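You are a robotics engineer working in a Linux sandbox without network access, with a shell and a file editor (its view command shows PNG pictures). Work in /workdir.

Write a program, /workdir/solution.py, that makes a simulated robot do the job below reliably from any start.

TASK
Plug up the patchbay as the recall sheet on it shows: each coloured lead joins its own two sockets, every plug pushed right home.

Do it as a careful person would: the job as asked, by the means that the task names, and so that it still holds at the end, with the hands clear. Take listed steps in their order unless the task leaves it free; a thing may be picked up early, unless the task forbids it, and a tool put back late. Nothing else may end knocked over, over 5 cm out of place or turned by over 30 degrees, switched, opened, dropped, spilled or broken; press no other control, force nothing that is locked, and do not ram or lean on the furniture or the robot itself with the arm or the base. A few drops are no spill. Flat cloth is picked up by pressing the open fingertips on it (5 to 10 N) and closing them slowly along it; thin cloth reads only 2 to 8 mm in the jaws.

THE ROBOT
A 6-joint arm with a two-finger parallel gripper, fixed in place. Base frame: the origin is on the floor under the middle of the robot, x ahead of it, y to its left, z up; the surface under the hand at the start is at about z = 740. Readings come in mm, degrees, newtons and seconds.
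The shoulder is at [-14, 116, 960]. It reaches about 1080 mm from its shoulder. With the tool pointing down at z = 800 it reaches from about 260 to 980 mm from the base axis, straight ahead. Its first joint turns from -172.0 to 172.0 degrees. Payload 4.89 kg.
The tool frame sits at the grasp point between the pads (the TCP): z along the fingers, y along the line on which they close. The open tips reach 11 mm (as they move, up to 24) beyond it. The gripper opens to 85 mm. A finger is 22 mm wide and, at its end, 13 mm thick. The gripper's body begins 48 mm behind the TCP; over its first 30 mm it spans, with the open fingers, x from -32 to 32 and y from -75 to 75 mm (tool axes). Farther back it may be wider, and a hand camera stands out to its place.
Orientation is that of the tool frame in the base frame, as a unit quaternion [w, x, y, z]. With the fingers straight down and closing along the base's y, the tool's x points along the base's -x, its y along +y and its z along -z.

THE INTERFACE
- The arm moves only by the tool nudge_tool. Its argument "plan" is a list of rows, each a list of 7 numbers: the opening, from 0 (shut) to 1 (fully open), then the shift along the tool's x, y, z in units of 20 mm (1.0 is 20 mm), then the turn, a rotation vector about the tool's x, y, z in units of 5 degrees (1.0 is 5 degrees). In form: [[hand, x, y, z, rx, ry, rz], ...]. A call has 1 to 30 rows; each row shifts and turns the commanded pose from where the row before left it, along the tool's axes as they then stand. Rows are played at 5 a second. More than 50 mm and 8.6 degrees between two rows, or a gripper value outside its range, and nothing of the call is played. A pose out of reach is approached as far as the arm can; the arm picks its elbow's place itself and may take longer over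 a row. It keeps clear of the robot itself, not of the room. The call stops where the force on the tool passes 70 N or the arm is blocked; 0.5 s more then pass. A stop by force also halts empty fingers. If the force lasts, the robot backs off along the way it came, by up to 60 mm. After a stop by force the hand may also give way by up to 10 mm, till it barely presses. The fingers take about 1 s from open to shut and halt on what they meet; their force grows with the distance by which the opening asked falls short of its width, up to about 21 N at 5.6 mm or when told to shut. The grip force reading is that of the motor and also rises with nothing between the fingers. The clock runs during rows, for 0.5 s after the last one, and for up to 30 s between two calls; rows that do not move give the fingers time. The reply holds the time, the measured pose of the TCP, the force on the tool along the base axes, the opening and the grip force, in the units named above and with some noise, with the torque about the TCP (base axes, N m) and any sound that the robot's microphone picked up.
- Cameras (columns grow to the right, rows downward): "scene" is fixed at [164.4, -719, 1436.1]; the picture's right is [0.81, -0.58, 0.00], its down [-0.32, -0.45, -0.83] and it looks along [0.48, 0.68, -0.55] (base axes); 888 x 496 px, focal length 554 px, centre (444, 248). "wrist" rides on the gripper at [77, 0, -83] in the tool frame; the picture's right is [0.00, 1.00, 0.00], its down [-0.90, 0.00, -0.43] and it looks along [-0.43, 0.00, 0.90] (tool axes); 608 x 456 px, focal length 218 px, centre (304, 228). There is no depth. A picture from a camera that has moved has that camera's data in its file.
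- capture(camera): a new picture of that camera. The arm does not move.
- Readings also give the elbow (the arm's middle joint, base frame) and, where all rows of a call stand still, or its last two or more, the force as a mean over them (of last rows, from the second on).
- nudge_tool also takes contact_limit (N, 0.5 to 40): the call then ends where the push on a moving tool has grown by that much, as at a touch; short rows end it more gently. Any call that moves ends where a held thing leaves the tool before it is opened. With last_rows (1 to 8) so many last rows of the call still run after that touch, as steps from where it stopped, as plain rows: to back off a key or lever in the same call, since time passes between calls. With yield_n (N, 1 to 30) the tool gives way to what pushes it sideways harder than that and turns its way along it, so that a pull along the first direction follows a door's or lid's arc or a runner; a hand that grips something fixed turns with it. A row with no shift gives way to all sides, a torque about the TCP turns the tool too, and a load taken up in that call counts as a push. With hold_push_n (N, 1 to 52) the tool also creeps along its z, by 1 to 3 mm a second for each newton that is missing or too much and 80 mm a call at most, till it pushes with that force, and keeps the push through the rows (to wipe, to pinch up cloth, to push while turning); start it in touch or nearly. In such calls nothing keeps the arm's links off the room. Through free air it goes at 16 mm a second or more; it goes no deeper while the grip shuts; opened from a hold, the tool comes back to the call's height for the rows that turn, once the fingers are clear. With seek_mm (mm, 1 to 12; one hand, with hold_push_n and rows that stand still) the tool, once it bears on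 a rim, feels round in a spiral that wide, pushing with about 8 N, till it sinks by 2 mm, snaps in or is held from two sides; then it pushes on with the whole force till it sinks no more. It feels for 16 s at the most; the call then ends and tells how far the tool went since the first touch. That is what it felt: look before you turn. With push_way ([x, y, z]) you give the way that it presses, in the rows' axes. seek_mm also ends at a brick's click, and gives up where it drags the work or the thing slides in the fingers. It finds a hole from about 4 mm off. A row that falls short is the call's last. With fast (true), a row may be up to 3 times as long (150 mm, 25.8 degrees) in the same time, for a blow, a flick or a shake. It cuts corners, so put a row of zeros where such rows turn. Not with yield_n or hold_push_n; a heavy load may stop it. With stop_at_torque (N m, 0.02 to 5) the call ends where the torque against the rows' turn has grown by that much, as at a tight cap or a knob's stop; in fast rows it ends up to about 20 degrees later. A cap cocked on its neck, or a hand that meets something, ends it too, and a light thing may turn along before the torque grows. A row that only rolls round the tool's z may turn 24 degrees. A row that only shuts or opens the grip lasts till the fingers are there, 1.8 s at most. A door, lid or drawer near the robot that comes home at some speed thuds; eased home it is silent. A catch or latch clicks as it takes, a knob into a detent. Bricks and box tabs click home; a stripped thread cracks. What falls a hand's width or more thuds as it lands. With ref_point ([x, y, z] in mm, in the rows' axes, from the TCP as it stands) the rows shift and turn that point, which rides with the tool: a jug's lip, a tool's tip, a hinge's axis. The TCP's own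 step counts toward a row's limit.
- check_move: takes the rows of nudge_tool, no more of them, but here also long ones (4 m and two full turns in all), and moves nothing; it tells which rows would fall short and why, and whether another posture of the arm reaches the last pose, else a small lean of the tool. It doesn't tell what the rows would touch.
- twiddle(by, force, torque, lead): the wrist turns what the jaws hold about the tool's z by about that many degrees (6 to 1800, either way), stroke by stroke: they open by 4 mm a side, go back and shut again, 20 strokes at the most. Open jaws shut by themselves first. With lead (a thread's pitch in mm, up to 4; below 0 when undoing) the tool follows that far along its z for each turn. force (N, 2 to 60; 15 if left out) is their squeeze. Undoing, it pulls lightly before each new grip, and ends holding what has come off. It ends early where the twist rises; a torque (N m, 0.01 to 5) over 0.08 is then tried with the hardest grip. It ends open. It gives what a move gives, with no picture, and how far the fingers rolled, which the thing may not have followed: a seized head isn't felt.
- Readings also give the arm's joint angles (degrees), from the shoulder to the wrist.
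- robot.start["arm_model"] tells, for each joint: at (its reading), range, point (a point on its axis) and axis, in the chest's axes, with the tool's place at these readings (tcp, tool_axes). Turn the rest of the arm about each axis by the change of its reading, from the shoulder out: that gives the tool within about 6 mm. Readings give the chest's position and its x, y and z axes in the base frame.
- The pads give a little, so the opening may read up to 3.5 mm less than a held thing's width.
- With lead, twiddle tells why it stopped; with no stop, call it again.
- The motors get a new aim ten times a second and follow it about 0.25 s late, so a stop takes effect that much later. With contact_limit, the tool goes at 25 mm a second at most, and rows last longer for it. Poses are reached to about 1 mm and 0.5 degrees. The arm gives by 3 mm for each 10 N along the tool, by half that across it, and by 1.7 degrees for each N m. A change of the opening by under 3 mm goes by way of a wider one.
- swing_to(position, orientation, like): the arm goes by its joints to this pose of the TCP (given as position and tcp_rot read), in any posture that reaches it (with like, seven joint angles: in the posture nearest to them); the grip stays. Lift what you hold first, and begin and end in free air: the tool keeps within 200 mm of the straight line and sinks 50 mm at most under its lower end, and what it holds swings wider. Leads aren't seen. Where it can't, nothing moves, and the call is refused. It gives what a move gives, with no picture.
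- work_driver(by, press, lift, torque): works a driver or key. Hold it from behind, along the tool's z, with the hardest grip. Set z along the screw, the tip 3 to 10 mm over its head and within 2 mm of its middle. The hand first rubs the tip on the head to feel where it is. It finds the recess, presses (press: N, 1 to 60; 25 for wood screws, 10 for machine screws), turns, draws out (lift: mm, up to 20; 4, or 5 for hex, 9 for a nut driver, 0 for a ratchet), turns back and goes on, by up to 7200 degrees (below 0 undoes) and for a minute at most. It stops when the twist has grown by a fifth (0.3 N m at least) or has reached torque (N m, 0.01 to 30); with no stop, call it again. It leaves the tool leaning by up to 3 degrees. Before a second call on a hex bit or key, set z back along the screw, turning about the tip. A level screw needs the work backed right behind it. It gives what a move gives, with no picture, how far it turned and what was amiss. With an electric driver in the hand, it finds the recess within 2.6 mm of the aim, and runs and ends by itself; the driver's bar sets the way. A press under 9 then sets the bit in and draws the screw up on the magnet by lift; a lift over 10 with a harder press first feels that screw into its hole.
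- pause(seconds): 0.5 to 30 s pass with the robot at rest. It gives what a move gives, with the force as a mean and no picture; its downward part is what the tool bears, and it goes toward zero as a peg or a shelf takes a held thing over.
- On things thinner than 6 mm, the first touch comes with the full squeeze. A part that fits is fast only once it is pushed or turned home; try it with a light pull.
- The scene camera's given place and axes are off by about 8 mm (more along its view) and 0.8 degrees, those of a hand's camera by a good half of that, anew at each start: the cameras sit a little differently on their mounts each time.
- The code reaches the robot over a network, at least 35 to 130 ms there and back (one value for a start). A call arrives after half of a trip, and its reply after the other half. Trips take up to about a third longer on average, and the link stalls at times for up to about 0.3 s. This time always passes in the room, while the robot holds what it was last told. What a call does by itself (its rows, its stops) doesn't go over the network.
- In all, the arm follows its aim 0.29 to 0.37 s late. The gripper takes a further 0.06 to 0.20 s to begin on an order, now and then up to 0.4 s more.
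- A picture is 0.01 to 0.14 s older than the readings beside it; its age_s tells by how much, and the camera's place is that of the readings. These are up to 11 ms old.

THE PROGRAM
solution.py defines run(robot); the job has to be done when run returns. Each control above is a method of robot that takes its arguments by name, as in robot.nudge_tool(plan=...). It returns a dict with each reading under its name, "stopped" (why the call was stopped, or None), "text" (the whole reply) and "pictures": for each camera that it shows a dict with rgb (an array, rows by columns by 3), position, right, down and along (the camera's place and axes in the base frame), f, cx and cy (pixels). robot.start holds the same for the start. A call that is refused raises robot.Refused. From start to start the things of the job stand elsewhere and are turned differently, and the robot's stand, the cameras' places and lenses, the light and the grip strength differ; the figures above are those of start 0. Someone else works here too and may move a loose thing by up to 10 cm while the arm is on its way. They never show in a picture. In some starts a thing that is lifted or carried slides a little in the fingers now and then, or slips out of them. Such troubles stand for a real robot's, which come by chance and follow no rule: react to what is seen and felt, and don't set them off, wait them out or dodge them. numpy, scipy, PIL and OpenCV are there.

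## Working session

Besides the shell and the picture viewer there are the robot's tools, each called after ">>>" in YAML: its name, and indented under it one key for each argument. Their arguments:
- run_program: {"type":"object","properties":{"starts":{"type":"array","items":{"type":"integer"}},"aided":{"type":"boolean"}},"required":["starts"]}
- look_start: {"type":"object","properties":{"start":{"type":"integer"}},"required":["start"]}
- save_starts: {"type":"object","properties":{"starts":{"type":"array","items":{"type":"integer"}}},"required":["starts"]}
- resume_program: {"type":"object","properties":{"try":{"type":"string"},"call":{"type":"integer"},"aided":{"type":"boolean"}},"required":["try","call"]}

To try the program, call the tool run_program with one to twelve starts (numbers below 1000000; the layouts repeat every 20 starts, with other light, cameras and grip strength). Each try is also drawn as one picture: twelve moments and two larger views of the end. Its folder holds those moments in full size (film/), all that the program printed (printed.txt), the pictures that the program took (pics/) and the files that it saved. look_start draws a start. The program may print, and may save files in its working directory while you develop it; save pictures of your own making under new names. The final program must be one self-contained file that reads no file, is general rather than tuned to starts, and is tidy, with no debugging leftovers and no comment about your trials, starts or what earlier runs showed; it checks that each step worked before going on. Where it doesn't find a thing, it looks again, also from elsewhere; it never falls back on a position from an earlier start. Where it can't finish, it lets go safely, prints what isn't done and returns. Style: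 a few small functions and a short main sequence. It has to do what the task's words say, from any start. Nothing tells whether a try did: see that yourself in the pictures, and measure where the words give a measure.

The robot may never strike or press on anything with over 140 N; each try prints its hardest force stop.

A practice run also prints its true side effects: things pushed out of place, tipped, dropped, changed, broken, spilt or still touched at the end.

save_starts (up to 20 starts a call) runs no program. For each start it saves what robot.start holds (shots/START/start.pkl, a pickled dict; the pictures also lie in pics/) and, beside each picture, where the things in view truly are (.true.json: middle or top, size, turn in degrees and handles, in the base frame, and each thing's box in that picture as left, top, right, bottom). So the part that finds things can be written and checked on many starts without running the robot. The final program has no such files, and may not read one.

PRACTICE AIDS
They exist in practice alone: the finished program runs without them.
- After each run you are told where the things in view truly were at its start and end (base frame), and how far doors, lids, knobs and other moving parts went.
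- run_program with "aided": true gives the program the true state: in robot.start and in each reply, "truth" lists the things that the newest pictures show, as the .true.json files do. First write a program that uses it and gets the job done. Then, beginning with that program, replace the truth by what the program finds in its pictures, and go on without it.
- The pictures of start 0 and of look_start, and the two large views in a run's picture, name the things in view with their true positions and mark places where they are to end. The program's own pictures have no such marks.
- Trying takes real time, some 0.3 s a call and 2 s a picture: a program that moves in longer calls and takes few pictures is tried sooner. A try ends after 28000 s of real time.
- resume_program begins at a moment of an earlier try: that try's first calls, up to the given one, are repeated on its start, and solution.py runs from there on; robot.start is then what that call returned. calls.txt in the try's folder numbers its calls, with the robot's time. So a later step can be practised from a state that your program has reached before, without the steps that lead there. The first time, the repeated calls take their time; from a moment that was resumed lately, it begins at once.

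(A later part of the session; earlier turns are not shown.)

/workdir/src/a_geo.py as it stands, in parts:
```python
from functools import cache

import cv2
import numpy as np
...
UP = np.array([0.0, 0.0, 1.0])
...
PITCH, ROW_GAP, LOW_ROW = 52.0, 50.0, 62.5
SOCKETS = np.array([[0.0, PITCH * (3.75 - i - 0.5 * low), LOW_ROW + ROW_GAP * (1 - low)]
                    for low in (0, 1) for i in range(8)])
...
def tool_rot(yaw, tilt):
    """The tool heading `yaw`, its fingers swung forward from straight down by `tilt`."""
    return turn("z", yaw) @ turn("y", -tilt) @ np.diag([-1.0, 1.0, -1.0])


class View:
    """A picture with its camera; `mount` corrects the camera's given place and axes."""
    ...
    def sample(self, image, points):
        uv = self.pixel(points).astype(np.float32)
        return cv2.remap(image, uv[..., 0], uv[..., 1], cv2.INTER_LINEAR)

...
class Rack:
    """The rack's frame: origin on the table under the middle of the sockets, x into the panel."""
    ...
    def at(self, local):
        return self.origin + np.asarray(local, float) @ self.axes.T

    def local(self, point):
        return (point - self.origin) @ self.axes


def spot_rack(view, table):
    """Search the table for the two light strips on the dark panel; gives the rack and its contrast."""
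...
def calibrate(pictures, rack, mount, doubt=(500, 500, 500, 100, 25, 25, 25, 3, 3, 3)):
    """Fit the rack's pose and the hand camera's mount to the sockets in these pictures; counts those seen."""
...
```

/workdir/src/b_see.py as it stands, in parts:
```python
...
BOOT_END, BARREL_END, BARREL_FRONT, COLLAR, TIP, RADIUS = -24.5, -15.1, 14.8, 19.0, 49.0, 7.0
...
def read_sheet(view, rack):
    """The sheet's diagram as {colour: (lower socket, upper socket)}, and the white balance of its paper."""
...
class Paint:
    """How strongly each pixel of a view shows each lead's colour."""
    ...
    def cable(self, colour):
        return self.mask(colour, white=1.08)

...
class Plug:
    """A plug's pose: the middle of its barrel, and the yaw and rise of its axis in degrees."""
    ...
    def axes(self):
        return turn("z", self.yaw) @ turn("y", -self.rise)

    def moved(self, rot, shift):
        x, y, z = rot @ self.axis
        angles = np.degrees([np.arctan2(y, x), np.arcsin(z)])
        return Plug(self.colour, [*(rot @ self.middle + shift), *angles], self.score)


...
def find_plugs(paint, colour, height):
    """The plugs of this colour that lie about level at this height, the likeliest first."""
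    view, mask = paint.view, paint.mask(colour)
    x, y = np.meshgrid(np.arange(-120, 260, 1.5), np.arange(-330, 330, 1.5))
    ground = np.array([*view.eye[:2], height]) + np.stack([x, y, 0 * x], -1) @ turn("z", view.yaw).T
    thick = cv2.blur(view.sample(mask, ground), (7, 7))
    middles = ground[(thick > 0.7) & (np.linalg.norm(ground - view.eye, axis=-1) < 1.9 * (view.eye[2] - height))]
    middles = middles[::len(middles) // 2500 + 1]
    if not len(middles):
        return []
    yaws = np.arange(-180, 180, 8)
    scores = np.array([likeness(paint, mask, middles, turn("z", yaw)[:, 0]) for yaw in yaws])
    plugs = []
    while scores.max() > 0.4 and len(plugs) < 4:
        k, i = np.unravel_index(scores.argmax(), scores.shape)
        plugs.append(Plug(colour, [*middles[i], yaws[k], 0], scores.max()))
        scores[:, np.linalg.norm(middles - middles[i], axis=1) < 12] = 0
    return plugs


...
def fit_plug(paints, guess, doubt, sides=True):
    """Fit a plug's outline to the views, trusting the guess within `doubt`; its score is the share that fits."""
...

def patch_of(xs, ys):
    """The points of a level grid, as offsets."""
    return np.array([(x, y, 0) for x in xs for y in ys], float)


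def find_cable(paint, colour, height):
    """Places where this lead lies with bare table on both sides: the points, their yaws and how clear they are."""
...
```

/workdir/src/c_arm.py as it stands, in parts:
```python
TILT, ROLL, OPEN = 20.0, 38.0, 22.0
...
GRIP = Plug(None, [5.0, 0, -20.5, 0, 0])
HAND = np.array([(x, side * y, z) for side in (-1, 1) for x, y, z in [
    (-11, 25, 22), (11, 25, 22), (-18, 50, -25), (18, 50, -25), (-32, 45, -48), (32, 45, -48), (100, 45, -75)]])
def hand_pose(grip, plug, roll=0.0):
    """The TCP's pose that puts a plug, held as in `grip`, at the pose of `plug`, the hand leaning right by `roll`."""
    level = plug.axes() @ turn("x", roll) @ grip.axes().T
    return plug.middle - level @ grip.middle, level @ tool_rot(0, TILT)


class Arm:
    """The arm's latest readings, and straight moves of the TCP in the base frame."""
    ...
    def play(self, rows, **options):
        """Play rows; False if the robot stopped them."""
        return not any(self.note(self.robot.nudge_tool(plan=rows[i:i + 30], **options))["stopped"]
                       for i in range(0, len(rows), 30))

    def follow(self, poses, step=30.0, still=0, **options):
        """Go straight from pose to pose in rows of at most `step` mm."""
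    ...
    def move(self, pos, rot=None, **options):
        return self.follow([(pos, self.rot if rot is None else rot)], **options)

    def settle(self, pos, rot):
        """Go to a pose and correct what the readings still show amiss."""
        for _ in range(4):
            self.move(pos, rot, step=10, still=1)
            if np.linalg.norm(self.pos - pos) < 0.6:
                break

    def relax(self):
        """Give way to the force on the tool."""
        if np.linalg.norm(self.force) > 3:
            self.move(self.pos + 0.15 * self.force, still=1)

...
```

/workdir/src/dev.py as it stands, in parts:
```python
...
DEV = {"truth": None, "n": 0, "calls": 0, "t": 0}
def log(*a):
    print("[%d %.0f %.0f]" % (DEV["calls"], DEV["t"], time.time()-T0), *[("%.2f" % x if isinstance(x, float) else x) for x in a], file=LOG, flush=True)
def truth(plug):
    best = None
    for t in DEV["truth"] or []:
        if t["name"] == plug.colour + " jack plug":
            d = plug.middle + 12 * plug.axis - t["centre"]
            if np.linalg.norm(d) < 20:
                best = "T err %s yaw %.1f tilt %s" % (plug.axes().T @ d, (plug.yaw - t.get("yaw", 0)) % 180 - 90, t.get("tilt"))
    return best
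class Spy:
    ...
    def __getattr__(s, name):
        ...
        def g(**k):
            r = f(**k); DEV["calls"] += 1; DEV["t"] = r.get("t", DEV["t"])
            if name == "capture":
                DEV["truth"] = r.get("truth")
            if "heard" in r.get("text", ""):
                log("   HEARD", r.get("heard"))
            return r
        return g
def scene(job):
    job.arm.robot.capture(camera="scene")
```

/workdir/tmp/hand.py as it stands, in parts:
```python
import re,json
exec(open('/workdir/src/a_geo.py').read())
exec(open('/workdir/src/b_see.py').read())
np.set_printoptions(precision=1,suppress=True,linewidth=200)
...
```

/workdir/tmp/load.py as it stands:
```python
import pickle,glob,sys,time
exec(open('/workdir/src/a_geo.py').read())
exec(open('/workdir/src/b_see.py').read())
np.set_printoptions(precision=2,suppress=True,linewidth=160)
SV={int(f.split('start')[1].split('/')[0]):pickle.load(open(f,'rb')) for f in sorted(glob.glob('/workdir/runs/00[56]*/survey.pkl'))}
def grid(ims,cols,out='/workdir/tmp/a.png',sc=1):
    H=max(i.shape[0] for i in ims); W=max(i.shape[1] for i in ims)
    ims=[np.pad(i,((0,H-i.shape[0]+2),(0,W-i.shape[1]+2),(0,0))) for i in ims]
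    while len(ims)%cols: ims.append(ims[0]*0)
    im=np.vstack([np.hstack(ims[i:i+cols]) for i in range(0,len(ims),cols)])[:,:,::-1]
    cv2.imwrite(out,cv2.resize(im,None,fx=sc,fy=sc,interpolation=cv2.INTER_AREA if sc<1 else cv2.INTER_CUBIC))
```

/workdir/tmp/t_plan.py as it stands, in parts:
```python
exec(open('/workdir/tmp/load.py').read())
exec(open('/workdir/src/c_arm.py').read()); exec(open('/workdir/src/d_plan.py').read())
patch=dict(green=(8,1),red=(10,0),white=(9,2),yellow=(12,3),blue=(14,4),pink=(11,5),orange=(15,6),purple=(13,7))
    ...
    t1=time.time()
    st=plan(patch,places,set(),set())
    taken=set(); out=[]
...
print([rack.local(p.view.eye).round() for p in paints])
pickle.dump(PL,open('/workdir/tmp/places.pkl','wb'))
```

```bash
cd /workdir; cat > src/d_plan.py <<'E'


# How far from the panel the loops of plugged leads reach, in mm.
LOOPS = 255


def lean_for(socket, taken):
    """How far the hand must lean to reach a socket past the plugs that are in; None if it can't."""
    steps = {round((SOCKETS[socket, 1] - SOCKETS[s, 1]) / (PITCH / 2)) for s in taken}
    if socket < 8 or not steps & {-1, 1}:
        return 0.0
    return next((way * ROLL for way in (1, -1) if not steps & {way, 2 * way, 3 * way}), None)


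def covered(place, patch, taken, margin):
    """Whether a place on the table lies under a lead that hangs from the taken sockets."""
    spans = ([SOCKETS[s, 1] for s in ends if s in taken] for ends in patch.values())
    return place[0] > -LOOPS and any(ys and min(ys) - margin < place[1] < max(ys) + margin for ys in spans)


def plan(patch, places, plugged, given_up):
    """The steps (colour, socket, lean) that leave the fewest leads half plugged or buried under others."""
    def next_socket(colour, taken):
        return next((s for s in patch[colour] if s not in taken and s not in given_up), None)

    @cache
    def best(taken, waiting):
        options = [(1000 * (16 - len(taken)), ())]
        for colour in patch:
            socket, others = next_socket(colour, taken), tuple(c for c in waiting if c != colour)
            if socket is None or (lean := lean_for(socket, taken)) is None or len(others) == len(waiting) > 1:
                continue
            cost = 20 * len(others) + 10 * bool(lean)
            if colour in waiting:
                cost += 25 * (colour != waiting[-1])
            else:
                cost += sum(12 * covered(places[colour], patch, taken, margin) for margin in (-10, 15, 40))
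                cost += 40 * covered(SOCKETS[socket], patch, taken, 0)
            rest, steps = best(taken | {socket}, others + (colour,) * (next_socket(colour, taken | {socket}) is not None))
            options.append((cost + rest, ((colour, socket, lean), *steps)))
        return min(options)

    return best(frozenset(plugged), tuple(c for c in plugged.values() if next_socket(c, plugged) is not None))[1]
E
cat > src/e_job.py <<'E'


# Heights of a plug over the table, in mm: carried past the sockets, and with its whole lead hanging free.
CARRY, HANG = 155, 460


class Job:
    def __init__(self, robot):
        self.arm, self.plugged, self.places = Arm(robot), {}, {}

    def look(self):
        return Paint(View(self.arm.picture(), self.mount), self.balance)

    def look_down(self, x, y):
        """Look at the table round a place in the rack's frame."""
        self.arm.move(self.rack.at([np.clip(x + 35, -230, -55), y, 225]), tool_rot(self.rack.yaw, 5), step=45, still=1)
        return self.look()

    def seated(self, colour, socket, out=0.0):
        return Plug(colour, [*self.rack.at(SOCKETS[socket] - [COLLAR + out, 0, 0]), self.rack.yaw, 0])

    def holding(self, grip, place, heading=0.0):
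        """The hand's pose with the held plug level at a place in the rack's frame."""
        return hand_pose(grip, Plug(None, [*self.rack.at(place), self.rack.yaw + heading, 0]))

    def find_rack(self):
        """Find the rack from afar, then measure it and the camera's mount from close by."""
        arm = self.arm
        for y in (0, -150, 150):
            arm.move(np.array([450, y, 1020.0]), tool_rot(0, 45), step=45, still=1)
            far = arm.picture()
            rack, _, nuts = calibrate([far], spot_rack(View(far), 740)[0], np.zeros(6))
            log("far", rack.pose, nuts)
            if nuts < 6:
                continue
            pictures = []
            for *place, yaw, tilt in [(-110, 0, 200, 0, 62), (-90, -60, 170, 35, 45), (-90, 60, 170, -35, 45),
                                      (-60, 0, 160, 0, 25)]:
                arm.move(rack.at(place), tool_rot(rack.yaw + yaw, tilt), step=45, still=2)
                pictures.append(arm.picture())
            self.rack, self.mount, nuts = calibrate(pictures, rack, np.zeros(6))
            log("rack", self.rack.pose, self.mount, nuts)
            if nuts >= 8:
                return True
        return False

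    def find_patch(self):
        """Read the recall sheet."""
        for place in ([-120, 0, 415], [-160, 40, 430], [-100, -40, 390]):
            self.arm.move(self.rack.at(place), tool_rot(self.rack.yaw, 65), step=45, still=1)
            self.patch, self.balance = read_sheet(View(self.arm.picture(), self.mount), self.rack)
            if self.patch:
                return True
        return False

    def find_leads(self):
        """Note roughly where each lead's plugs lie."""
        paints = [self.look_down(-150, y) for y in (-200, 200)]
        for colour, (lower, _) in self.patch.items():
            plugs = [p for paint in paints for p in find_plugs(paint, colour, self.rack.table + RADIUS)]
            plugs = [p for p in plugs if p.score > max(0.5, max(p.score for p in plugs) - 0.2)]
            places = [self.rack.local(p.middle)[:2] for p in plugs] or [(-130, SOCKETS[lower, 1])]
            self.places[colour] = np.median(places, axis=0)
        log("places", {c: p.round() for c, p in self.places.items()})

    def loose_plugs(self, paint, colour):
        """The plugs of this colour in the picture that are in no socket."""
        taken = [paint.view.pixel(self.seated(c, s).middle) for s, c in self.plugged.items() if c == colour]
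        found = []
        for height in (RADIUS, 45):
            for plug in find_plugs(paint, colour, self.rack.table + height):
                pixel = paint.view.pixel(plug.middle)
                if plug.score > 0.55 and all(np.linalg.norm(pixel - t) > 9 for t in taken):
                    found.append(plug)
                    taken.append(pixel)
        return found

    def has_room(self, pos, rot):
        """Whether the hand at this pose is clear of the rack and of the plugs in it."""
        x, y, z = self.rack.local(pos + HAND @ rot.T).T
        plugs = np.array([any(abs(at - SOCKETS[s, 1]) < 45 for s in self.plugged) for at in y])
        return not np.any((x > np.where(plugs & (z > 45), -44, -3)) & (abs(y) < 258) & (z < 160))

    def bother(self, paint, plug, socket):
        """How awkward it would be to take this plug; from 100 on, it is better pulled out first."""
        place = self.rack.local(plug.middle)
        pads = plug.middle + patch_of(range(-8, 17, 4), (-25, -20, -15, 15, 20, 25)) @ plug.axes().T
        clutter = 1 - paint.view.sample(paint.bare(), pads[None]).mean()
        return (1000 * (not self.has_room(*hand_pose(GRIP, plug))) + 100 * covered(place, self.patch, self.plugged, 25)
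                + 60 * clutter + 20 * (1 - plug.score) + 0.04 * abs(place[1] - SOCKETS[socket, 1]))

    def search(self, colour, socket):
        """Look for the lead's handiest loose plug, first where it was last known."""
        x, y = self.places[colour]
        for dx, dy in [(0, 0), (-110, 70), (-50, -110), (0, 250), (0, -300)]:
            paint = self.look_down(x + dx, np.clip(y + dy, -430, 400))
            rated = [(self.bother(paint, p, socket), i, p) for i, p in enumerate(self.loose_plugs(paint, colour))]
            log("search", (round(x + dx), round(y + dy)), [(self.rack.local(p.middle).round(), int(p.yaw), round(float(p.score), 2), round(b)) for b, _, p in rated])
            if rated:
                bother, _, plug = min(rated)
                self.places[colour] = self.rack.local(plug.middle)[:2]
                return paint, plug, bother
        return None, None, np.inf

    def clear_spot(self, paint, colour, socket, later):
        """A place beside the socket for a plug to lie in the open until the `later` sockets are taken as well."""
        bare, y0 = paint.bare(but=colour), SOCKETS[socket, 1]
        next_up = [self.places[c] for c, ends in self.patch.items() if set(ends) & later and c != colour]

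        def cost(spot):
            x, y, side = spot
            around = self.rack.at([x, y, 3] + patch_of(range(-45, 46, 3), side * np.arange(-30, 56, 3)))
            clutter = 1 - paint.view.sample(bare, around[None]).mean()
            buried = sum(covered((x + 25, y), self.patch, {*self.plugged, *later}, margin) for margin in (35, 60))
            across = sum(min(y, y0) - 50 < at[1] < max(y, y0) + 50 for at in next_up)
            return 200 * clutter + 50 * buried + 25 * across + 0.03 * abs(x + 220) + max(abs(y) - 320, 0)

        spots = [(x, y0 + side * off, side) for x in range(-300, -159, 20) for off in range(95, 186, 15) for side in (1, -1)]
        log("spot", min(spots, key=cost), min(map(cost, spots)))
        return min(spots, key=cost)

    def hover(self, pos, rot):
        """Come down over a grasp from above, and look."""
        self.arm.follow([(np.r_[pos[:2], self.rack.table + CARRY + 25], rot), (pos + 70 * UP, rot)], step=35, still=1)
        return self.look()

    def touch_down(self, pos, rot):
        """Lower the hand to a pose, or until it meets something, and ease off."""
        self.arm.move(pos + 22 * UP, rot, step=20)
        self.arm.move(pos - 2.5 * UP, rot, step=2, contact_limit=3)
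        log("down", self.arm.pos - pos, self.arm.force)

    def pick(self, paint, plug):
        """Grasp a plug by its barrel; gives where it sits in the hand, or None."""
        arm = self.arm
        arm.opening = OPEN
        near = self.hover(*hand_pose(GRIP, plug))
        plug = locate(paint, plug, near, self.loose_plugs(near, plug.colour), self.rack.table)
        if plug is None:
            log("lost at hover")
            return None
        log("fit", self.rack.local(plug.middle), plug.pose[3:], plug.score, truth(plug))
        pos, rot = hand_pose(GRIP, Plug(None, [*plug.middle, plug.yaw, np.clip(plug.rise, -20, 12)]))
        pos[2] = max(pos[2], self.rack.table + RADIUS - GRIP.middle[2])
        if not self.has_room(pos, rot):
            return None
        self.touch_down(pos, rot)
        if arm.pos[2] > pos[2] + 1.5:
            self.sweep()
            return None
        arm.move(arm.pos + 0.7 * UP)
        arm.grip(0)
        level = arm.rot @ tool_rot(0, TILT).T
        grip = Plug(plug.colour, plug.moved(level.T, -level.T @ arm.pos).pose * [1, 0, 1, 0, 1])
        log("shut", arm.width, grip.pose, arm.force)
        return grip if self.holds_plug() else None

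    def holds_plug(self):
        return 12.5 < self.arm.width < 15.5

    def sweep(self):
        """Push aside what lies under the fingertips by opening them on it."""
        self.arm.play([[opening / 85, 0, 0, 0, 0, 0, 0] for opening in range(24, 61, 4)], hold_push_n=4)
        self.arm.opening = 60
        log("swept", self.rack.local(self.arm.pos), self.arm.force)

    def let_go(self):
        """Open the fingers and take the hand up out of the leads."""
        arm = self.arm
        arm.relax()
        arm.grip(max(arm.opening, OPEN))
        back = arm.pos - 35 * arm.rot[:, 2]
        arm.follow([(back, arm.rot), (np.r_[back[:2], max(back[2], self.rack.table + 195)], arm.rot)], step=25)

    def lay_partner(self, grip, socket, spot):
        """Lift the whole lead, and lower it so that its free plug comes to lie at the spot."""
        (x, y, _), y0 = spot, SOCKETS[socket, 1]
        start, hang = self.rack.local(self.arm.pos), np.array([x + 90, y0 + 1.27 * (y - y0), HANG])
        path = [(self.arm.pos + 60 * UP, self.arm.rot), self.holding(grip, [min(start[0], -130), start[1], HANG + 40]),
                self.holding(grip, hang + 40 * UP), self.holding(grip, hang)]
        self.places[grip.colour] = start[:2]
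        if not self.arm.follow(path, step=28, still=3):
            return False
        log("hang", self.arm.width, self.arm.force)
        self.places[grip.colour] = np.array([x, y])
        return self.arm.move(*self.holding(grip, [-85, y0, CARRY]), step=22)

    def lift(self):
        return self.arm.move(np.r_[self.arm.pos[:2], self.rack.table + CARRY + 20], step=20)

    def see_grip(self, grip):
        """Measure the held plug and the sockets anew; None if the plug can't go in as it is held."""
        picture = self.arm.picture()
        rack, _, nuts = calibrate([picture], self.rack, self.mount, [4, 4, 0.01, 0.5] + [0.01] * 6)
        log("track", rack.pose - self.rack.pose, nuts)
        self.rack = rack
        paint = Paint(View({**picture, **self.arm.camera}, self.mount), self.balance)
        seen = fit_plug([paint], grip, np.array([1.5, 0.01, 1, 0.01, 10]), sides=False)
        log("grip", grip.pose, seen.pose, seen.score, self.arm.width, truth(seen.moved(self.arm.rot @ tool_rot(0, TILT).T, self.arm.pos)))
        return seen if self.holds_plug() and seen.score > 0.5 and -25 < seen.rise < 9 else None

    def enter(self, grip, socket, lean):
        """Bring the held plug's tip into the socket; gives where it sits in the hand, or None."""
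        arm = self.arm

        def pose(out):
            return hand_pose(grip, self.seated(grip.colour, socket, out), lean)

        pos, rot = pose(48)
        above = pos + self.rack.axes @ [-18, -0.6 * lean, CARRY - SOCKETS[socket, 2]]
        if not arm.follow([(above, rot), (pos, rot)], step=20, still=1):
            return None
        for _ in range(3):
            if not (grip := self.see_grip(grip)):
                return None
            arm.settle(*pose(35))
            arm.move(*pose(20), step=1.5, contact_limit=8)
            log("enter", self.rack.axes.T @ (arm.pos - pose(0)[0]), arm.force)
            if 24 < (pose(0)[0] - arm.pos) @ self.rack.inward < 33:
                arm.follow([], still=3, hold_push_n=9, seek_mm=4, push_way=(arm.rot.T @ self.rack.inward).tolist())
                log("seek", self.rack.axes.T @ (arm.pos - pose(0)[0]), arm.force, DEV["text"][-300:])
            if (pose(0)[0] - arm.pos) @ self.rack.inward < 24:
                return grip
            arm.move(*pose(48), step=10, still=1)
        return None

    def gap(self, paint, colour, socket):
        """How far the plug stands out of its socket; None if it isn't seen there."""
        doubt = np.array([6, 0.01, 0.01, 0.01, 0.01])
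        plug = max((fit_plug([paint], self.seated(colour, socket, out), doubt, sides=False) for out in (0, 6, 12, 18)),
                   key=lambda p: p.score)
        log("gap", socket, -self.rack.local(plug.middle)[0] - COLLAR, plug.score)
        return -self.rack.local(plug.middle)[0] - COLLAR if plug.score > 0.55 else None

    def push_home(self, grip, socket, lean, snaps):
        """Push until the plug snaps home, taking a new hold further back where that is needed."""
        arm, inward = self.arm, self.rack.inward
        for limit in (17, 24, 24):
            home = hand_pose(grip, self.seated(grip.colour, socket), lean)[0]
            if arm.snaps == snaps:
                arm.move(arm.pos + ((home - arm.pos) @ inward + 6) * inward, step=1.5, contact_limit=limit, still=1)
            log("push", self.rack.axes.T @ (arm.pos - home), arm.force, arm.snaps - snaps)
            if arm.snaps > snaps:
                return True
            arm.relax()
            arm.grip(OPEN)
            gap = self.gap(self.look(), grip.colour, socket)
            if gap is None or gap < 1.2:
                return gap is not None
            grip = Plug(grip.colour, GRIP.pose + [2, 0, 0, 0, 0])
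            arm.settle(*hand_pose(grip, self.seated(grip.colour, socket, gap), lean))
            arm.grip(0)
        arm.move(arm.pos - 45 * inward, step=3, contact_limit=15)
        return False

    def put_down(self, colour, socket):
        """Lay what the fingers hold on a clear part of the table."""
        self.lift()
        x, y, side = self.clear_spot(self.look_down(-250, SOCKETS[socket, 1]), None, socket, set())
        self.arm.follow([self.holding(GRIP, [x, y, z], 90 * side) for z in (CARRY, 55)], step=25)
        self.arm.move(*self.holding(GRIP, [x, y, RADIUS], 90 * side), step=4, contact_limit=3)
        self.places[colour] = np.array([x, y])

    def take_cable(self, colour, aim):
        """Grasp a lead by its cable where that lies clear, as near to `aim` as may be."""
        arm, rack = self.arm, self.rack

        def best(paint, aim, pull):
            points, yaws, scores = find_cable(paint, colour, rack.table + 2.5)
            fit = (np.hypot(*points.T[:2]) > 300) & (rack.local(points)[:, 0] < -130) & (scores > 0.3)
            i = np.argmax(np.where(fit, scores - pull * np.linalg.norm(points - aim, axis=1), -np.inf))
            yaw = (yaws[i] - heading + 90) % 180 - 90 + heading
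            log("cable", rack.local(points[i]), yaw, scores[i], fit[i])
            return (points[i] + 21.5 * UP, tool_rot(yaw, 0)) if fit[i] else None

        arm.opening, heading = OPEN, rack.yaw
        zone = self.look_down(-300, aim[1])
        if not (grasp := best(zone, rack.at([*aim, 0]), 0.003)):
            return None
        near = self.hover(*grasp)
        heading = near.view.yaw
        if not (grasp := best(near, grasp[0] - 21.5 * UP, 0.01)):
            return None
        self.touch_down(*grasp)
        arm.move(arm.pos + 0.5 * UP)
        arm.grip(0)
        log("cable shut", arm.width, rack.local(arm.pos))
        return zone if 1.5 < arm.width < 8 else None

    def pull_out(self, colour):
        """Bring a lead whose plug can't be reached into the open by its cable."""
        arm, rack = self.arm, self.rack
        anchor = next((s for s, c in self.plugged.items() if c == colour), None)
        zone = self.take_cable(colour, (-380, self.places[colour][1]) if anchor is None else self.places[colour])
        start = rack.local(arm.pos)
        if zone and anchor is None:
            others = [self.places[c][1] for c in self.patch if c != colour and c not in self.plugged.values()]
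            y = max((320, -320), key=lambda y: min((abs(y - other) for other in others), default=0))
            across = tool_rot(rack.yaw + 90 * np.sign(-arm.rot[:, 0] @ rack.axes[:, 1]), 0)
            path = [(-230, start[1], 430), (-200, y, 430), (40, y, 380), (-10, y, 300), (-210, y, 210), (-290, y, 45)]
            arm.follow([(arm.pos + 300 * UP, arm.rot)] + [(rack.at(p), across) for p in path], step=28)
            self.places[colour] = np.array([-70, y])
        elif zone:
            x, y, side = self.clear_spot(zone, colour, anchor, set())
            path = [(*start[:2], 170), (x, y, 150), (x, y - 50 * side, 45)]
            arm.follow([(rack.at(p), arm.rot) for p in path], step=5, contact_limit=4)
            self.places[colour] = np.array([x, y])
        log("pulled", rack.local(arm.pos), arm.width, arm.force)
        self.let_go()

    def plug_in(self, steps, tries):
        """Try the first of the steps; True if its plug went home."""
        colour, socket, lean = steps[0]
        log("==", colour, socket, lean, "try", tries)
        first = colour not in self.plugged.values()
        zone = self.look_down(-250, SOCKETS[socket, 1]) if first else None
        paint, plug, bother = self.search(colour, socket)
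        if bother > (1000 if tries % 3 == 1 else 100) or tries % 3 == 2:
            self.pull_out(colour)
            return False
        grip, snaps = self.pick(paint, plug), self.arm.snaps
        if grip and first:
            later = {socket, *(s for _, s, _ in takewhile(lambda step: step[0] != colour, steps[1:]))}
            carried = self.lay_partner(grip, socket, self.clear_spot(zone, colour, socket, later))
        else:
            carried = grip and self.lift()
        held = carried and self.enter(grip, socket, lean)
        done = bool(held) and self.push_home(held, socket, lean, snaps)
        if done:
            self.plugged[socket] = colour
        elif grip and self.arm.opening == 0 and self.arm.width > 1.5:
            scene(self)
            self.put_down(colour, socket)
        self.let_go()
        return done

    def check(self):
        """Look over the panel."""
        for y in (-130, 0, 130):
            self.arm.move(self.rack.at([-40, y, 215]), tool_rot(self.rack.yaw, 10), step=45, still=1)
            paint = self.look()
            for socket, colour in self.plugged.items():
                if abs(SOCKETS[socket, 1] - y) < 110:
                    self.gap(paint, colour, socket)


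def run(robot):
    job, tries = Job(Spy(robot)), [0] * len(SOCKETS)
    if not (job.find_rack() and job.find_patch()):
        print("Nothing is plugged: the patchbay or its recall sheet was not found.")
        return
    job.find_leads()
    while steps := plan(job.patch, job.places, job.plugged, {s for s, n in enumerate(tries) if n >= 7}):
        socket = steps[0][1]
        tries[socket] += not job.plug_in(steps, tries[socket])
    job.check()
    job.look_down(-250, 0)
    print("plugged", len(job.plugged), "tries", tries)
E
python3 - <<'E'
s=open('/workdir/src/b_see.py').read()
s=s.replace("np.arange(-120, 260, 1.5)","np.arange(-120, 300, 1.5)")
s=s.replace('''

def patch_of(''','''

def locate(far, plug, near, candidates, table):
    """A plug found in the far view, measured together with the one in the near view that matches it; or None."""
    matches = []
    for other in candidates:
        rays = np.column_stack([plug.middle - far.view.eye, near.view.eye - other.middle])
        along = np.linalg.lstsq(rays, near.view.eye - far.view.eye, rcond=None)[0]
        miss = np.linalg.norm(rays @ along - near.view.eye + far.view.eye)
        middle = near.view.eye - along[1] * rays[:, 1]
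        if miss < 6 and -8 < middle[2] - table < 80:
            matches.append((miss + 0.1 * (middle[2] - table), [*middle, other.yaw, 0]))
    if not matches:
        return None
    plug = fit_plug([far, near], Plug(plug.colour, min(matches)[1]), np.array([6, 6, 6, 12, 6.0]))
    return plug if plug.score > 0.5 else None


def patch_of(''')
open('/workdir/src/b_see.py','w').write(s)
s=open('/workdir/src/a_geo.py').read()
s=s.replace("from functools import cache\n","from functools import cache\nfrom itertools import takewhile\n")
open('/workdir/src/a_geo.py','w').write(s)
s=open('/workdir/src/dev.py').read()
s=s.replace('''r = f(**k); DEV["calls"] += 1;''','''r = f(**k); DEV["calls"] += 1; DEV["text"] = r.get("text", "");''')
s=s.replace('''            if "heard" in r.get("text", ""):
                log("   HEARD", r.get("heard"))
''','''            if r.get("heard") and r.get("heard") != "snap":
                log("   HEARD", r.get("heard"))
            if r.get("stopped") and "as much as was asked" not in r["stopped"]:
                log("   STOP", r["stopped"][:200])
''')
open('/workdir/src/dev.py','w').write(s)
E
rm src/d_job.py
cat > build.sh <<'E'
cd /workdir; cat src/a_geo.py src/b_see.py src/c_arm.py src/d_plan.py src/e_job.py src/dev.py $1 > solution.py; python3 -m py_compile solution.py && python3 -m pyflakes solution.py 2>/dev/null | head
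E
sh build.sh; sed -i 's/plan(patch,places,set(),set())/plan(patch,places,{},set())/' tmp/t_plan.py; python3 tmp/t_plan.py
```

```text
9 [ 661. -108.  740.    7.] [389, 287, 234, 114, 12, -78, -196, -296] Wv W^ Gv G^ Rvr R^ Pv Yv*** Y^ P^ Vvr Bv*** B^ V^ Ovr* O^ 4.5 0.3
21 [ 702. -109.  739.   -1.] [377, 268, 147, 43, -51, -151, -214, -375] Wv W^ Gv G^ Rvr R^ Pv Yv* Y^ P^ Vvr Bv*** B^ V^ Ovr O^ 5.2 0.4
22 [ 669. -110.  739.   -7.] [324, 188, 130, 13, -59, -154, -243, -376] Wv W^ Gv G^ Rvr* R^ Yv Pv P^ Y^ Vvr Bv** B^ V^ Ovr O^ 5.5 0.4
23 [ 666. -213.  740.   -0.] [393, 260, 156, 49, -86, -150, -218, -313] Wv W^ Gv G^ Rvr R^ Pv Yv* Y^ P^ Vvr Bv** B^ V^ Ovr O^ 4.6 0.6
24 [ 876. -175.  739.    1.] [356, 250, 161, 64, -5, -135, -200, -340] Wv W^ Gv G^ Rvr R^ Pv Yv** Y^ P^ Vvr Bv*** B^ V^ Ovr* O^ 4.5 0.3
26 [728. -61. 739.  -9.] [336, 180, 60, -43, -131, -201, -311, -404] Wv W^ Gv G^ Rvr** R^ Pv Yv Y^ P^ Vvr Bv B^ V^ Ovr O^ 3.9 0.3
27 [ 766. -160.  739.   -2.] [306, 187, 77, -12, -108, -185, -297, -380] Wv W^ Gv G^ Rvr* R^ Yv Pv P^ Y^ Vvr Bv* B^ V^ Ovr O^ 4.4 0.5
32 [670.  -3. 740.  -9.] [296, 175, 62, -48, -126, -205, -369, -403] Wv W^ Gv G^ Rvr** R^ Pv Yv Y^ P^ Vvr Bv* B^ V^ Ovr O^ 4.7 0.4
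34 [697. -62. 740.   1.] [373, 391, 224, 120, -2, -77, -190, -305] Wv W^ Gv G^ Rvr R^ Pv Yv*** Y^ P^ Vvr Bv*** B^ V^ Ovr* O^ 6.1 0.5
36 [ 649. -208.  739.    1.] [413, 231, 240, 101, 7, -109, -181, -310] Wv W^ Gv G^ Rvr R^ Pv Yv*** Y^ P^ Vvr Bv*** B^ V^ Ovr** O^ 4.3 0.3
37 [ 748. -222.  739.   -1.] [344, 298, 163, 54, -45, -123, -214, -337] Wv W^ Gv G^ Rvr R^ Pv Yv** Y^ P^ Vvr Bv*** B^ V^ Ovr O^ 4.0 0.3
39 [737. -59. 740.   1.] [346, 258, 179, 49, -62, -116, -298, -331] Wv W^ Gv G^ Rvr R^ Pv Yv* Y^ P^ Vvr Bv** B^ V^ Ovr O^ 4.5 0.3
[array([-199.,  327.,  285.]), array([-198.,  108.,  280.]), array([-194., -112.,  285.]), array([-201., -335.,  280.])]
```

```bash
cd /workdir; cat > tmp/t_cable.py <<'E'
import pickle,glob,time,sys
exec(open('/workdir/tmp/load.py').read())
for f in ('c_arm','d_plan','e_job'): exec(open('/workdir/src/%s.py'%f).read())
log=print
patch=dict(green=(8,1),red=(10,0),white=(9,2),yellow=(12,3),blue=(14,4),pink=(11,5),orange=(15,6),purple=(13,7))
PL=pickle.load(open('/workdir/tmp/places.pkl','rb'))
ims=[]
for s in (22,24,27,34,36,39):
    sv=SV[s]; job=Job.__new__(Job); job.rack=rack=Rack(sv['rack']); job.mount=sv['mount']; job.patch=patch; job.places=PL[s]; job.plugged={}
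    _,bal=read_sheet(View(sv['sheet']['pic'],job.mount),rack)
    p=Paint(View(sv['top1']['pic'],job.mount),bal)
    im=np.ascontiguousarray(p.view.rgb.copy()); b=p.bare()
    t=time.time()
    for c in ('white','yellow','red','blue'):
        pts,yaws,sc=find_cable(p,c,rack.table+2.5)
        for q,y,k in zip(pts,yaws,sc):
            if k>0.5: u=p.view.pixel(q); cv2.circle(im,(int(u[0]),int(u[1])),1,(0,int(255*k),255),-1)
        print(s,c,len(pts),sc.max().round(2),[(round(job.bother(p,q,9)),rack.local(q.middle).round()) for q in job.loose_plugs(p,c)])
    print(time.time()-t); job.clear_spot(p,'white',9,{9})
    ims.append(np.hstack([im[:330],np.repeat(np.uint8(b[:330]*255)[...,None],3,2)]))
grid(ims,1,sc=0.8)
E
python3 tmp/t_cable.py
```

```text
22 white 1668 1.0 [(4, array([-189.,  117.,    7.])), (12, array([-195.,  149.,    7.])), (1073, array([   3., -205.,   45.]))]
22 yellow 635 1.0 [(18, array([-129.,   -9.,    7.])), (4, array([-106.,   32.,    7.]))]
22 red 375 1.0 [(3, array([-189.,  188.,    7.])), (5, array([-178.,  233.,    7.]))]
22 blue 623 1.0 [(8, array([-111.,  -82.,    7.])), (23, array([-126.,  -39.,    7.]))]
1.6282615661621094
spot (-160, np.float64(227.0), 1) 20.661257
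24 white 1856 1.0 [(4, array([-88., 182.,   7.])), (3, array([-69., 141.,   7.]))]
24 yellow 528 1.0 [(1, array([-141.,   87.,    7.])), (3, array([-146.,   41.,    7.]))]
24 red 547 1.0 [(5, array([-138.,  231.,    7.])), (21, array([-133.,  272.,    7.]))]
24 blue 582 1.0 [(6, array([-116.,  -40.,    7.])), (6, array([-128.,   -4.,    7.]))]
1.7265551090240479
spot (-220, np.float64(302.0), 1) 18.644356
27 white 1463 1.0 [(1, array([-144.,  101.,    7.])), (3, array([-130.,   56.,    7.]))]
27 yellow 554 1.0 [(6, array([-148.,  -31.,    7.])), (5, array([-124.,    8.,    7.]))]
27 red 561 1.0 [(3, array([-111.,  188.,    7.])), (5, array([-93., 237.,   7.]))]
27 blue 583 1.0 [(10, array([-130., -133.,    7.])), (8, array([-132.,  -85.,    7.]))]
1.8911197185516357
spot (-200, np.float64(302.0), 1) 14.15921
34 white 1618 1.0 [(7, array([-124.,  249.,    7.])), (6, array([-111.,  204.,    7.]))]
34 yellow 684 1.0 [(14, array([-105.,  105.,    7.])), (12, array([-96., 135.,   7.]))]
34 red 1 0.0 [(13, array([ 23., 409.,   7.])), (11, array([ -7., 374.,   7.]))]
34 blue 559 1.0 [(9, array([-121.,   32.,    7.])), (10, array([-111.,   -4.,    7.]))]
1.6284620761871338
spot (-220, np.float64(212.0), 1) 0.0
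36 white 1769 1.0 [(5, array([-85., 220.,   7.])), (7, array([-85., 265.,   7.]))]
36 yellow 717 1.0 [(1, array([-103.,   85.,    7.])), (0, array([-69., 118.,   7.]))]
36 red 327 0.96 [(15, array([-216.,  199.,    7.])), (11, array([-199.,  266.,    7.]))]
36 blue 609 1.0 [(7, array([-100.,  -13.,    7.])), (4, array([-118.,   31.,    7.]))]
1.6261017322540283
spot (-200, np.float64(302.0), 1) 5.3145127
39 white 1019 0.91 [(10, array([-151.,  179.,    7.])), (17, array([-163.,  207.,    7.]))]
39 yellow 773 1.0 [(2, array([-72.,  67.,   7.])), (4, array([-105.,   32.,    7.]))]
39 red 649 1.0 [(5, array([-123.,  239.,    7.])), (7, array([-84., 278.,   7.]))]
39 blue 741 1.0 [(7, array([-96., -41.,   7.])), (10, array([-76., -83.,   7.]))]
1.7114923000335693
spot (-220, np.float64(22.0), -1) 0.0
```

View /workdir/tmp/a.png

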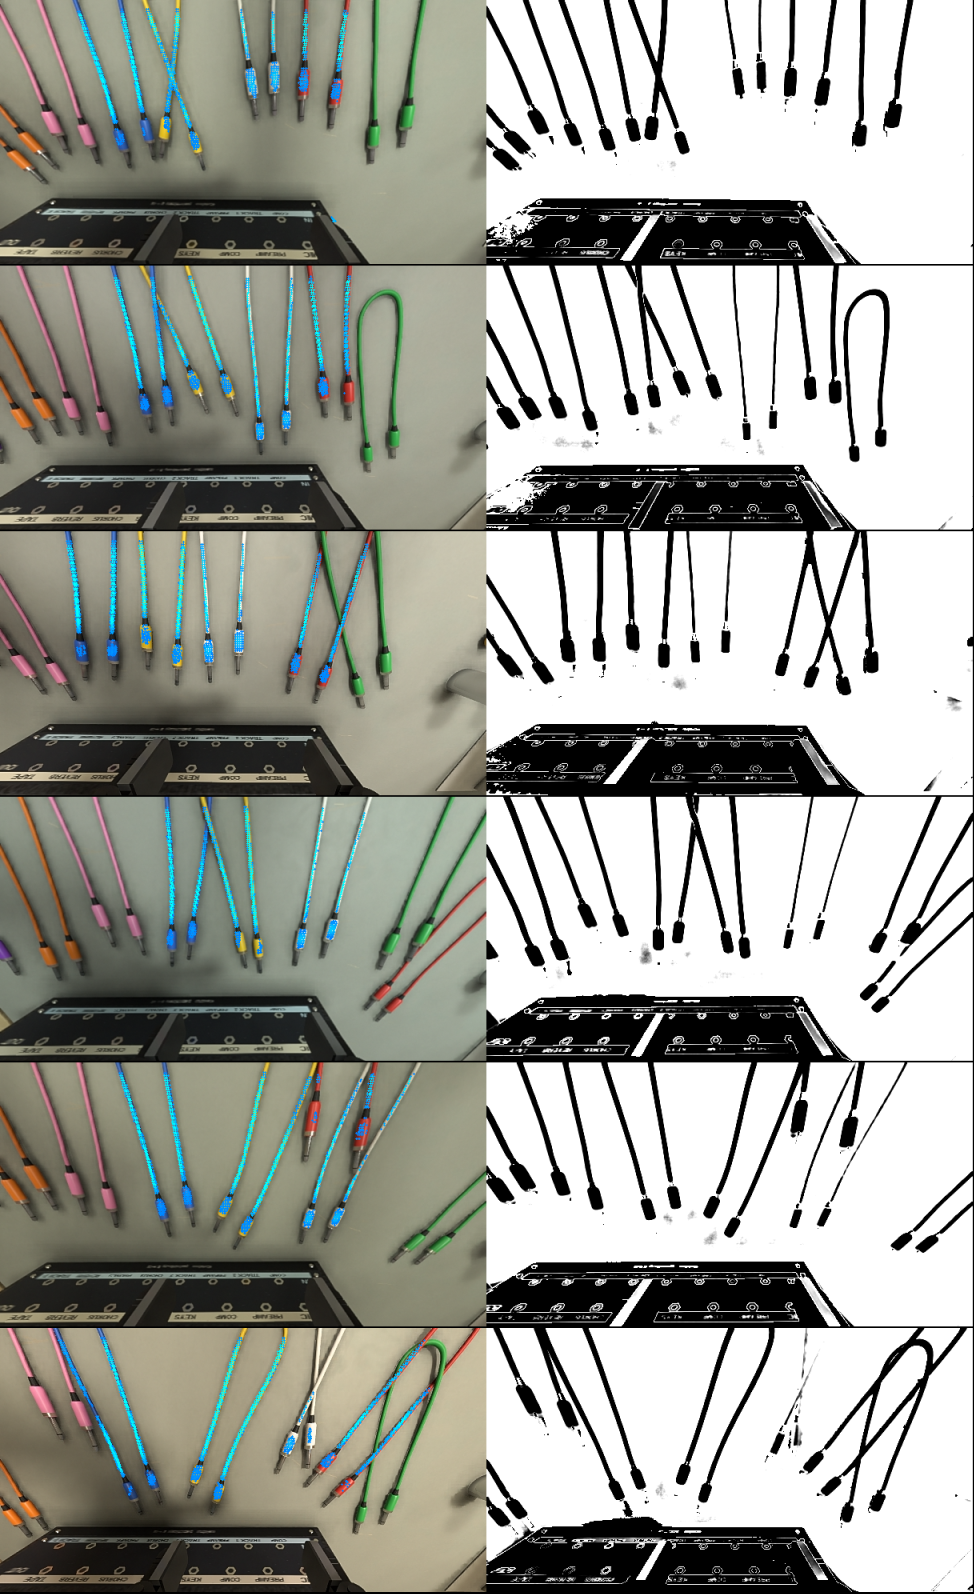

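```bash
cd /workdir; python3 - <<'E'
s=open('/workdir/src/e_job.py').read()
s=s.replace('''                pixel = paint.view.pixel(plug.middle)
                if plug.score > 0.55 and all(np.linalg.norm(pixel - t) > 9 for t in taken):
''','''                pixel, (x, y, _) = paint.view.pixel(plug.middle), self.rack.local(plug.middle)
                if plug.score > 0.55 and (x < -12 or abs(y) > 260) and all(np.linalg.norm(pixel - t) > 9 for t in taken):
''')
open('/workdir/src/e_job.py','w').write(s)
E
sh build.sh
```

```text
(no output)
```

>>> run_program:
  starts: [0]
  aided: true

```text
start 0: the program ran to its end; ended at 1046 s after 543 calls; force stops 0; side effects: amp can1 tipped; picture: runs/011_start0/film.png
truly, at the start (base frame, mm): green patch lead middle [644.0, 296.0, 743.0]; green jack plug middle [772.0, 333.0, 747.0], turned -84.0 degrees; green jack plug middle [793.0, 291.0, 747.0], turned -84.0 degrees; red patch lead middle [574.0, 190.0, 743.0]; red jack plug middle [719.0, 221.0, 747.0], turned -86.0 degrees; red jack plug middle [706.0, 176.0, 747.0], turned -86.0 degrees; white patch lead middle [580.0, 95.0, 743.0]; white jack plug middle [713.0, 99.0, 747.0], turned -98.0 degrees; white jack plug middle [723.0, 53.0, 747.0], turned -98.0 degrees; yellow patch lead middle [587.0, 7.0, 743.0]; yellow jack plug middle [735.0, 7.0, 747.0], turned -98.0 degrees; yellow jack plug middle [713.0, -34.0, 747.0], turned -98.0 degrees; blue patch lead middle [573.0, -94.0, 743.0]; blue jack plug middle [706.0, -96.0, 747.0], turned -101.0 degrees; blue jack plug middle [713.0, -142.0, 747.0], turned -101.0 degrees; pink patch lead middle [593.0, -206.0, 743.0]
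truly, at the end (base frame, mm): green patch lead middle [673.0, 103.0, 812.0]; green jack plug middle [807.0, 98.0, 852.0], turned -89.0 degrees; green jack plug middle [807.0, 124.0, 802.0], turned -89.0 degrees; red patch lead middle [680.0, 89.0, 790.0]; red jack plug middle [807.0, 150.0, 852.0], turned -89.0 degrees; red jack plug middle [809.0, 20.0, 802.0], turned -89.0 degrees; white patch lead middle [674.0, 51.0, 810.0]; white jack plug middle [808.0, 46.0, 852.0], turned -89.0 degrees; white jack plug middle [808.0, 72.0, 802.0], turned -89.0 degrees; yellow patch lead middle [692.0, -27.0, 790.0]; yellow jack plug middle [809.0, -6.0, 852.0], turned -88.0 degrees; yellow jack plug middle [810.0, -84.0, 802.0], turned -90.0 degrees; blue patch lead middle [676.0, -124.0, 837.0]; blue jack plug middle [810.0, -58.0, 852.0], turned -89.0 degrees; blue jack plug middle [812.0, -188.0, 802.0], turned -89.0 degrees; pink patch lead middle [679.0, -75.0, 795.0]
plugged 15 tries [0, 0, 0, 0, 0, 0, 0, 7, 0, 0, 0, 0, 4, 0, 1, 0]
```

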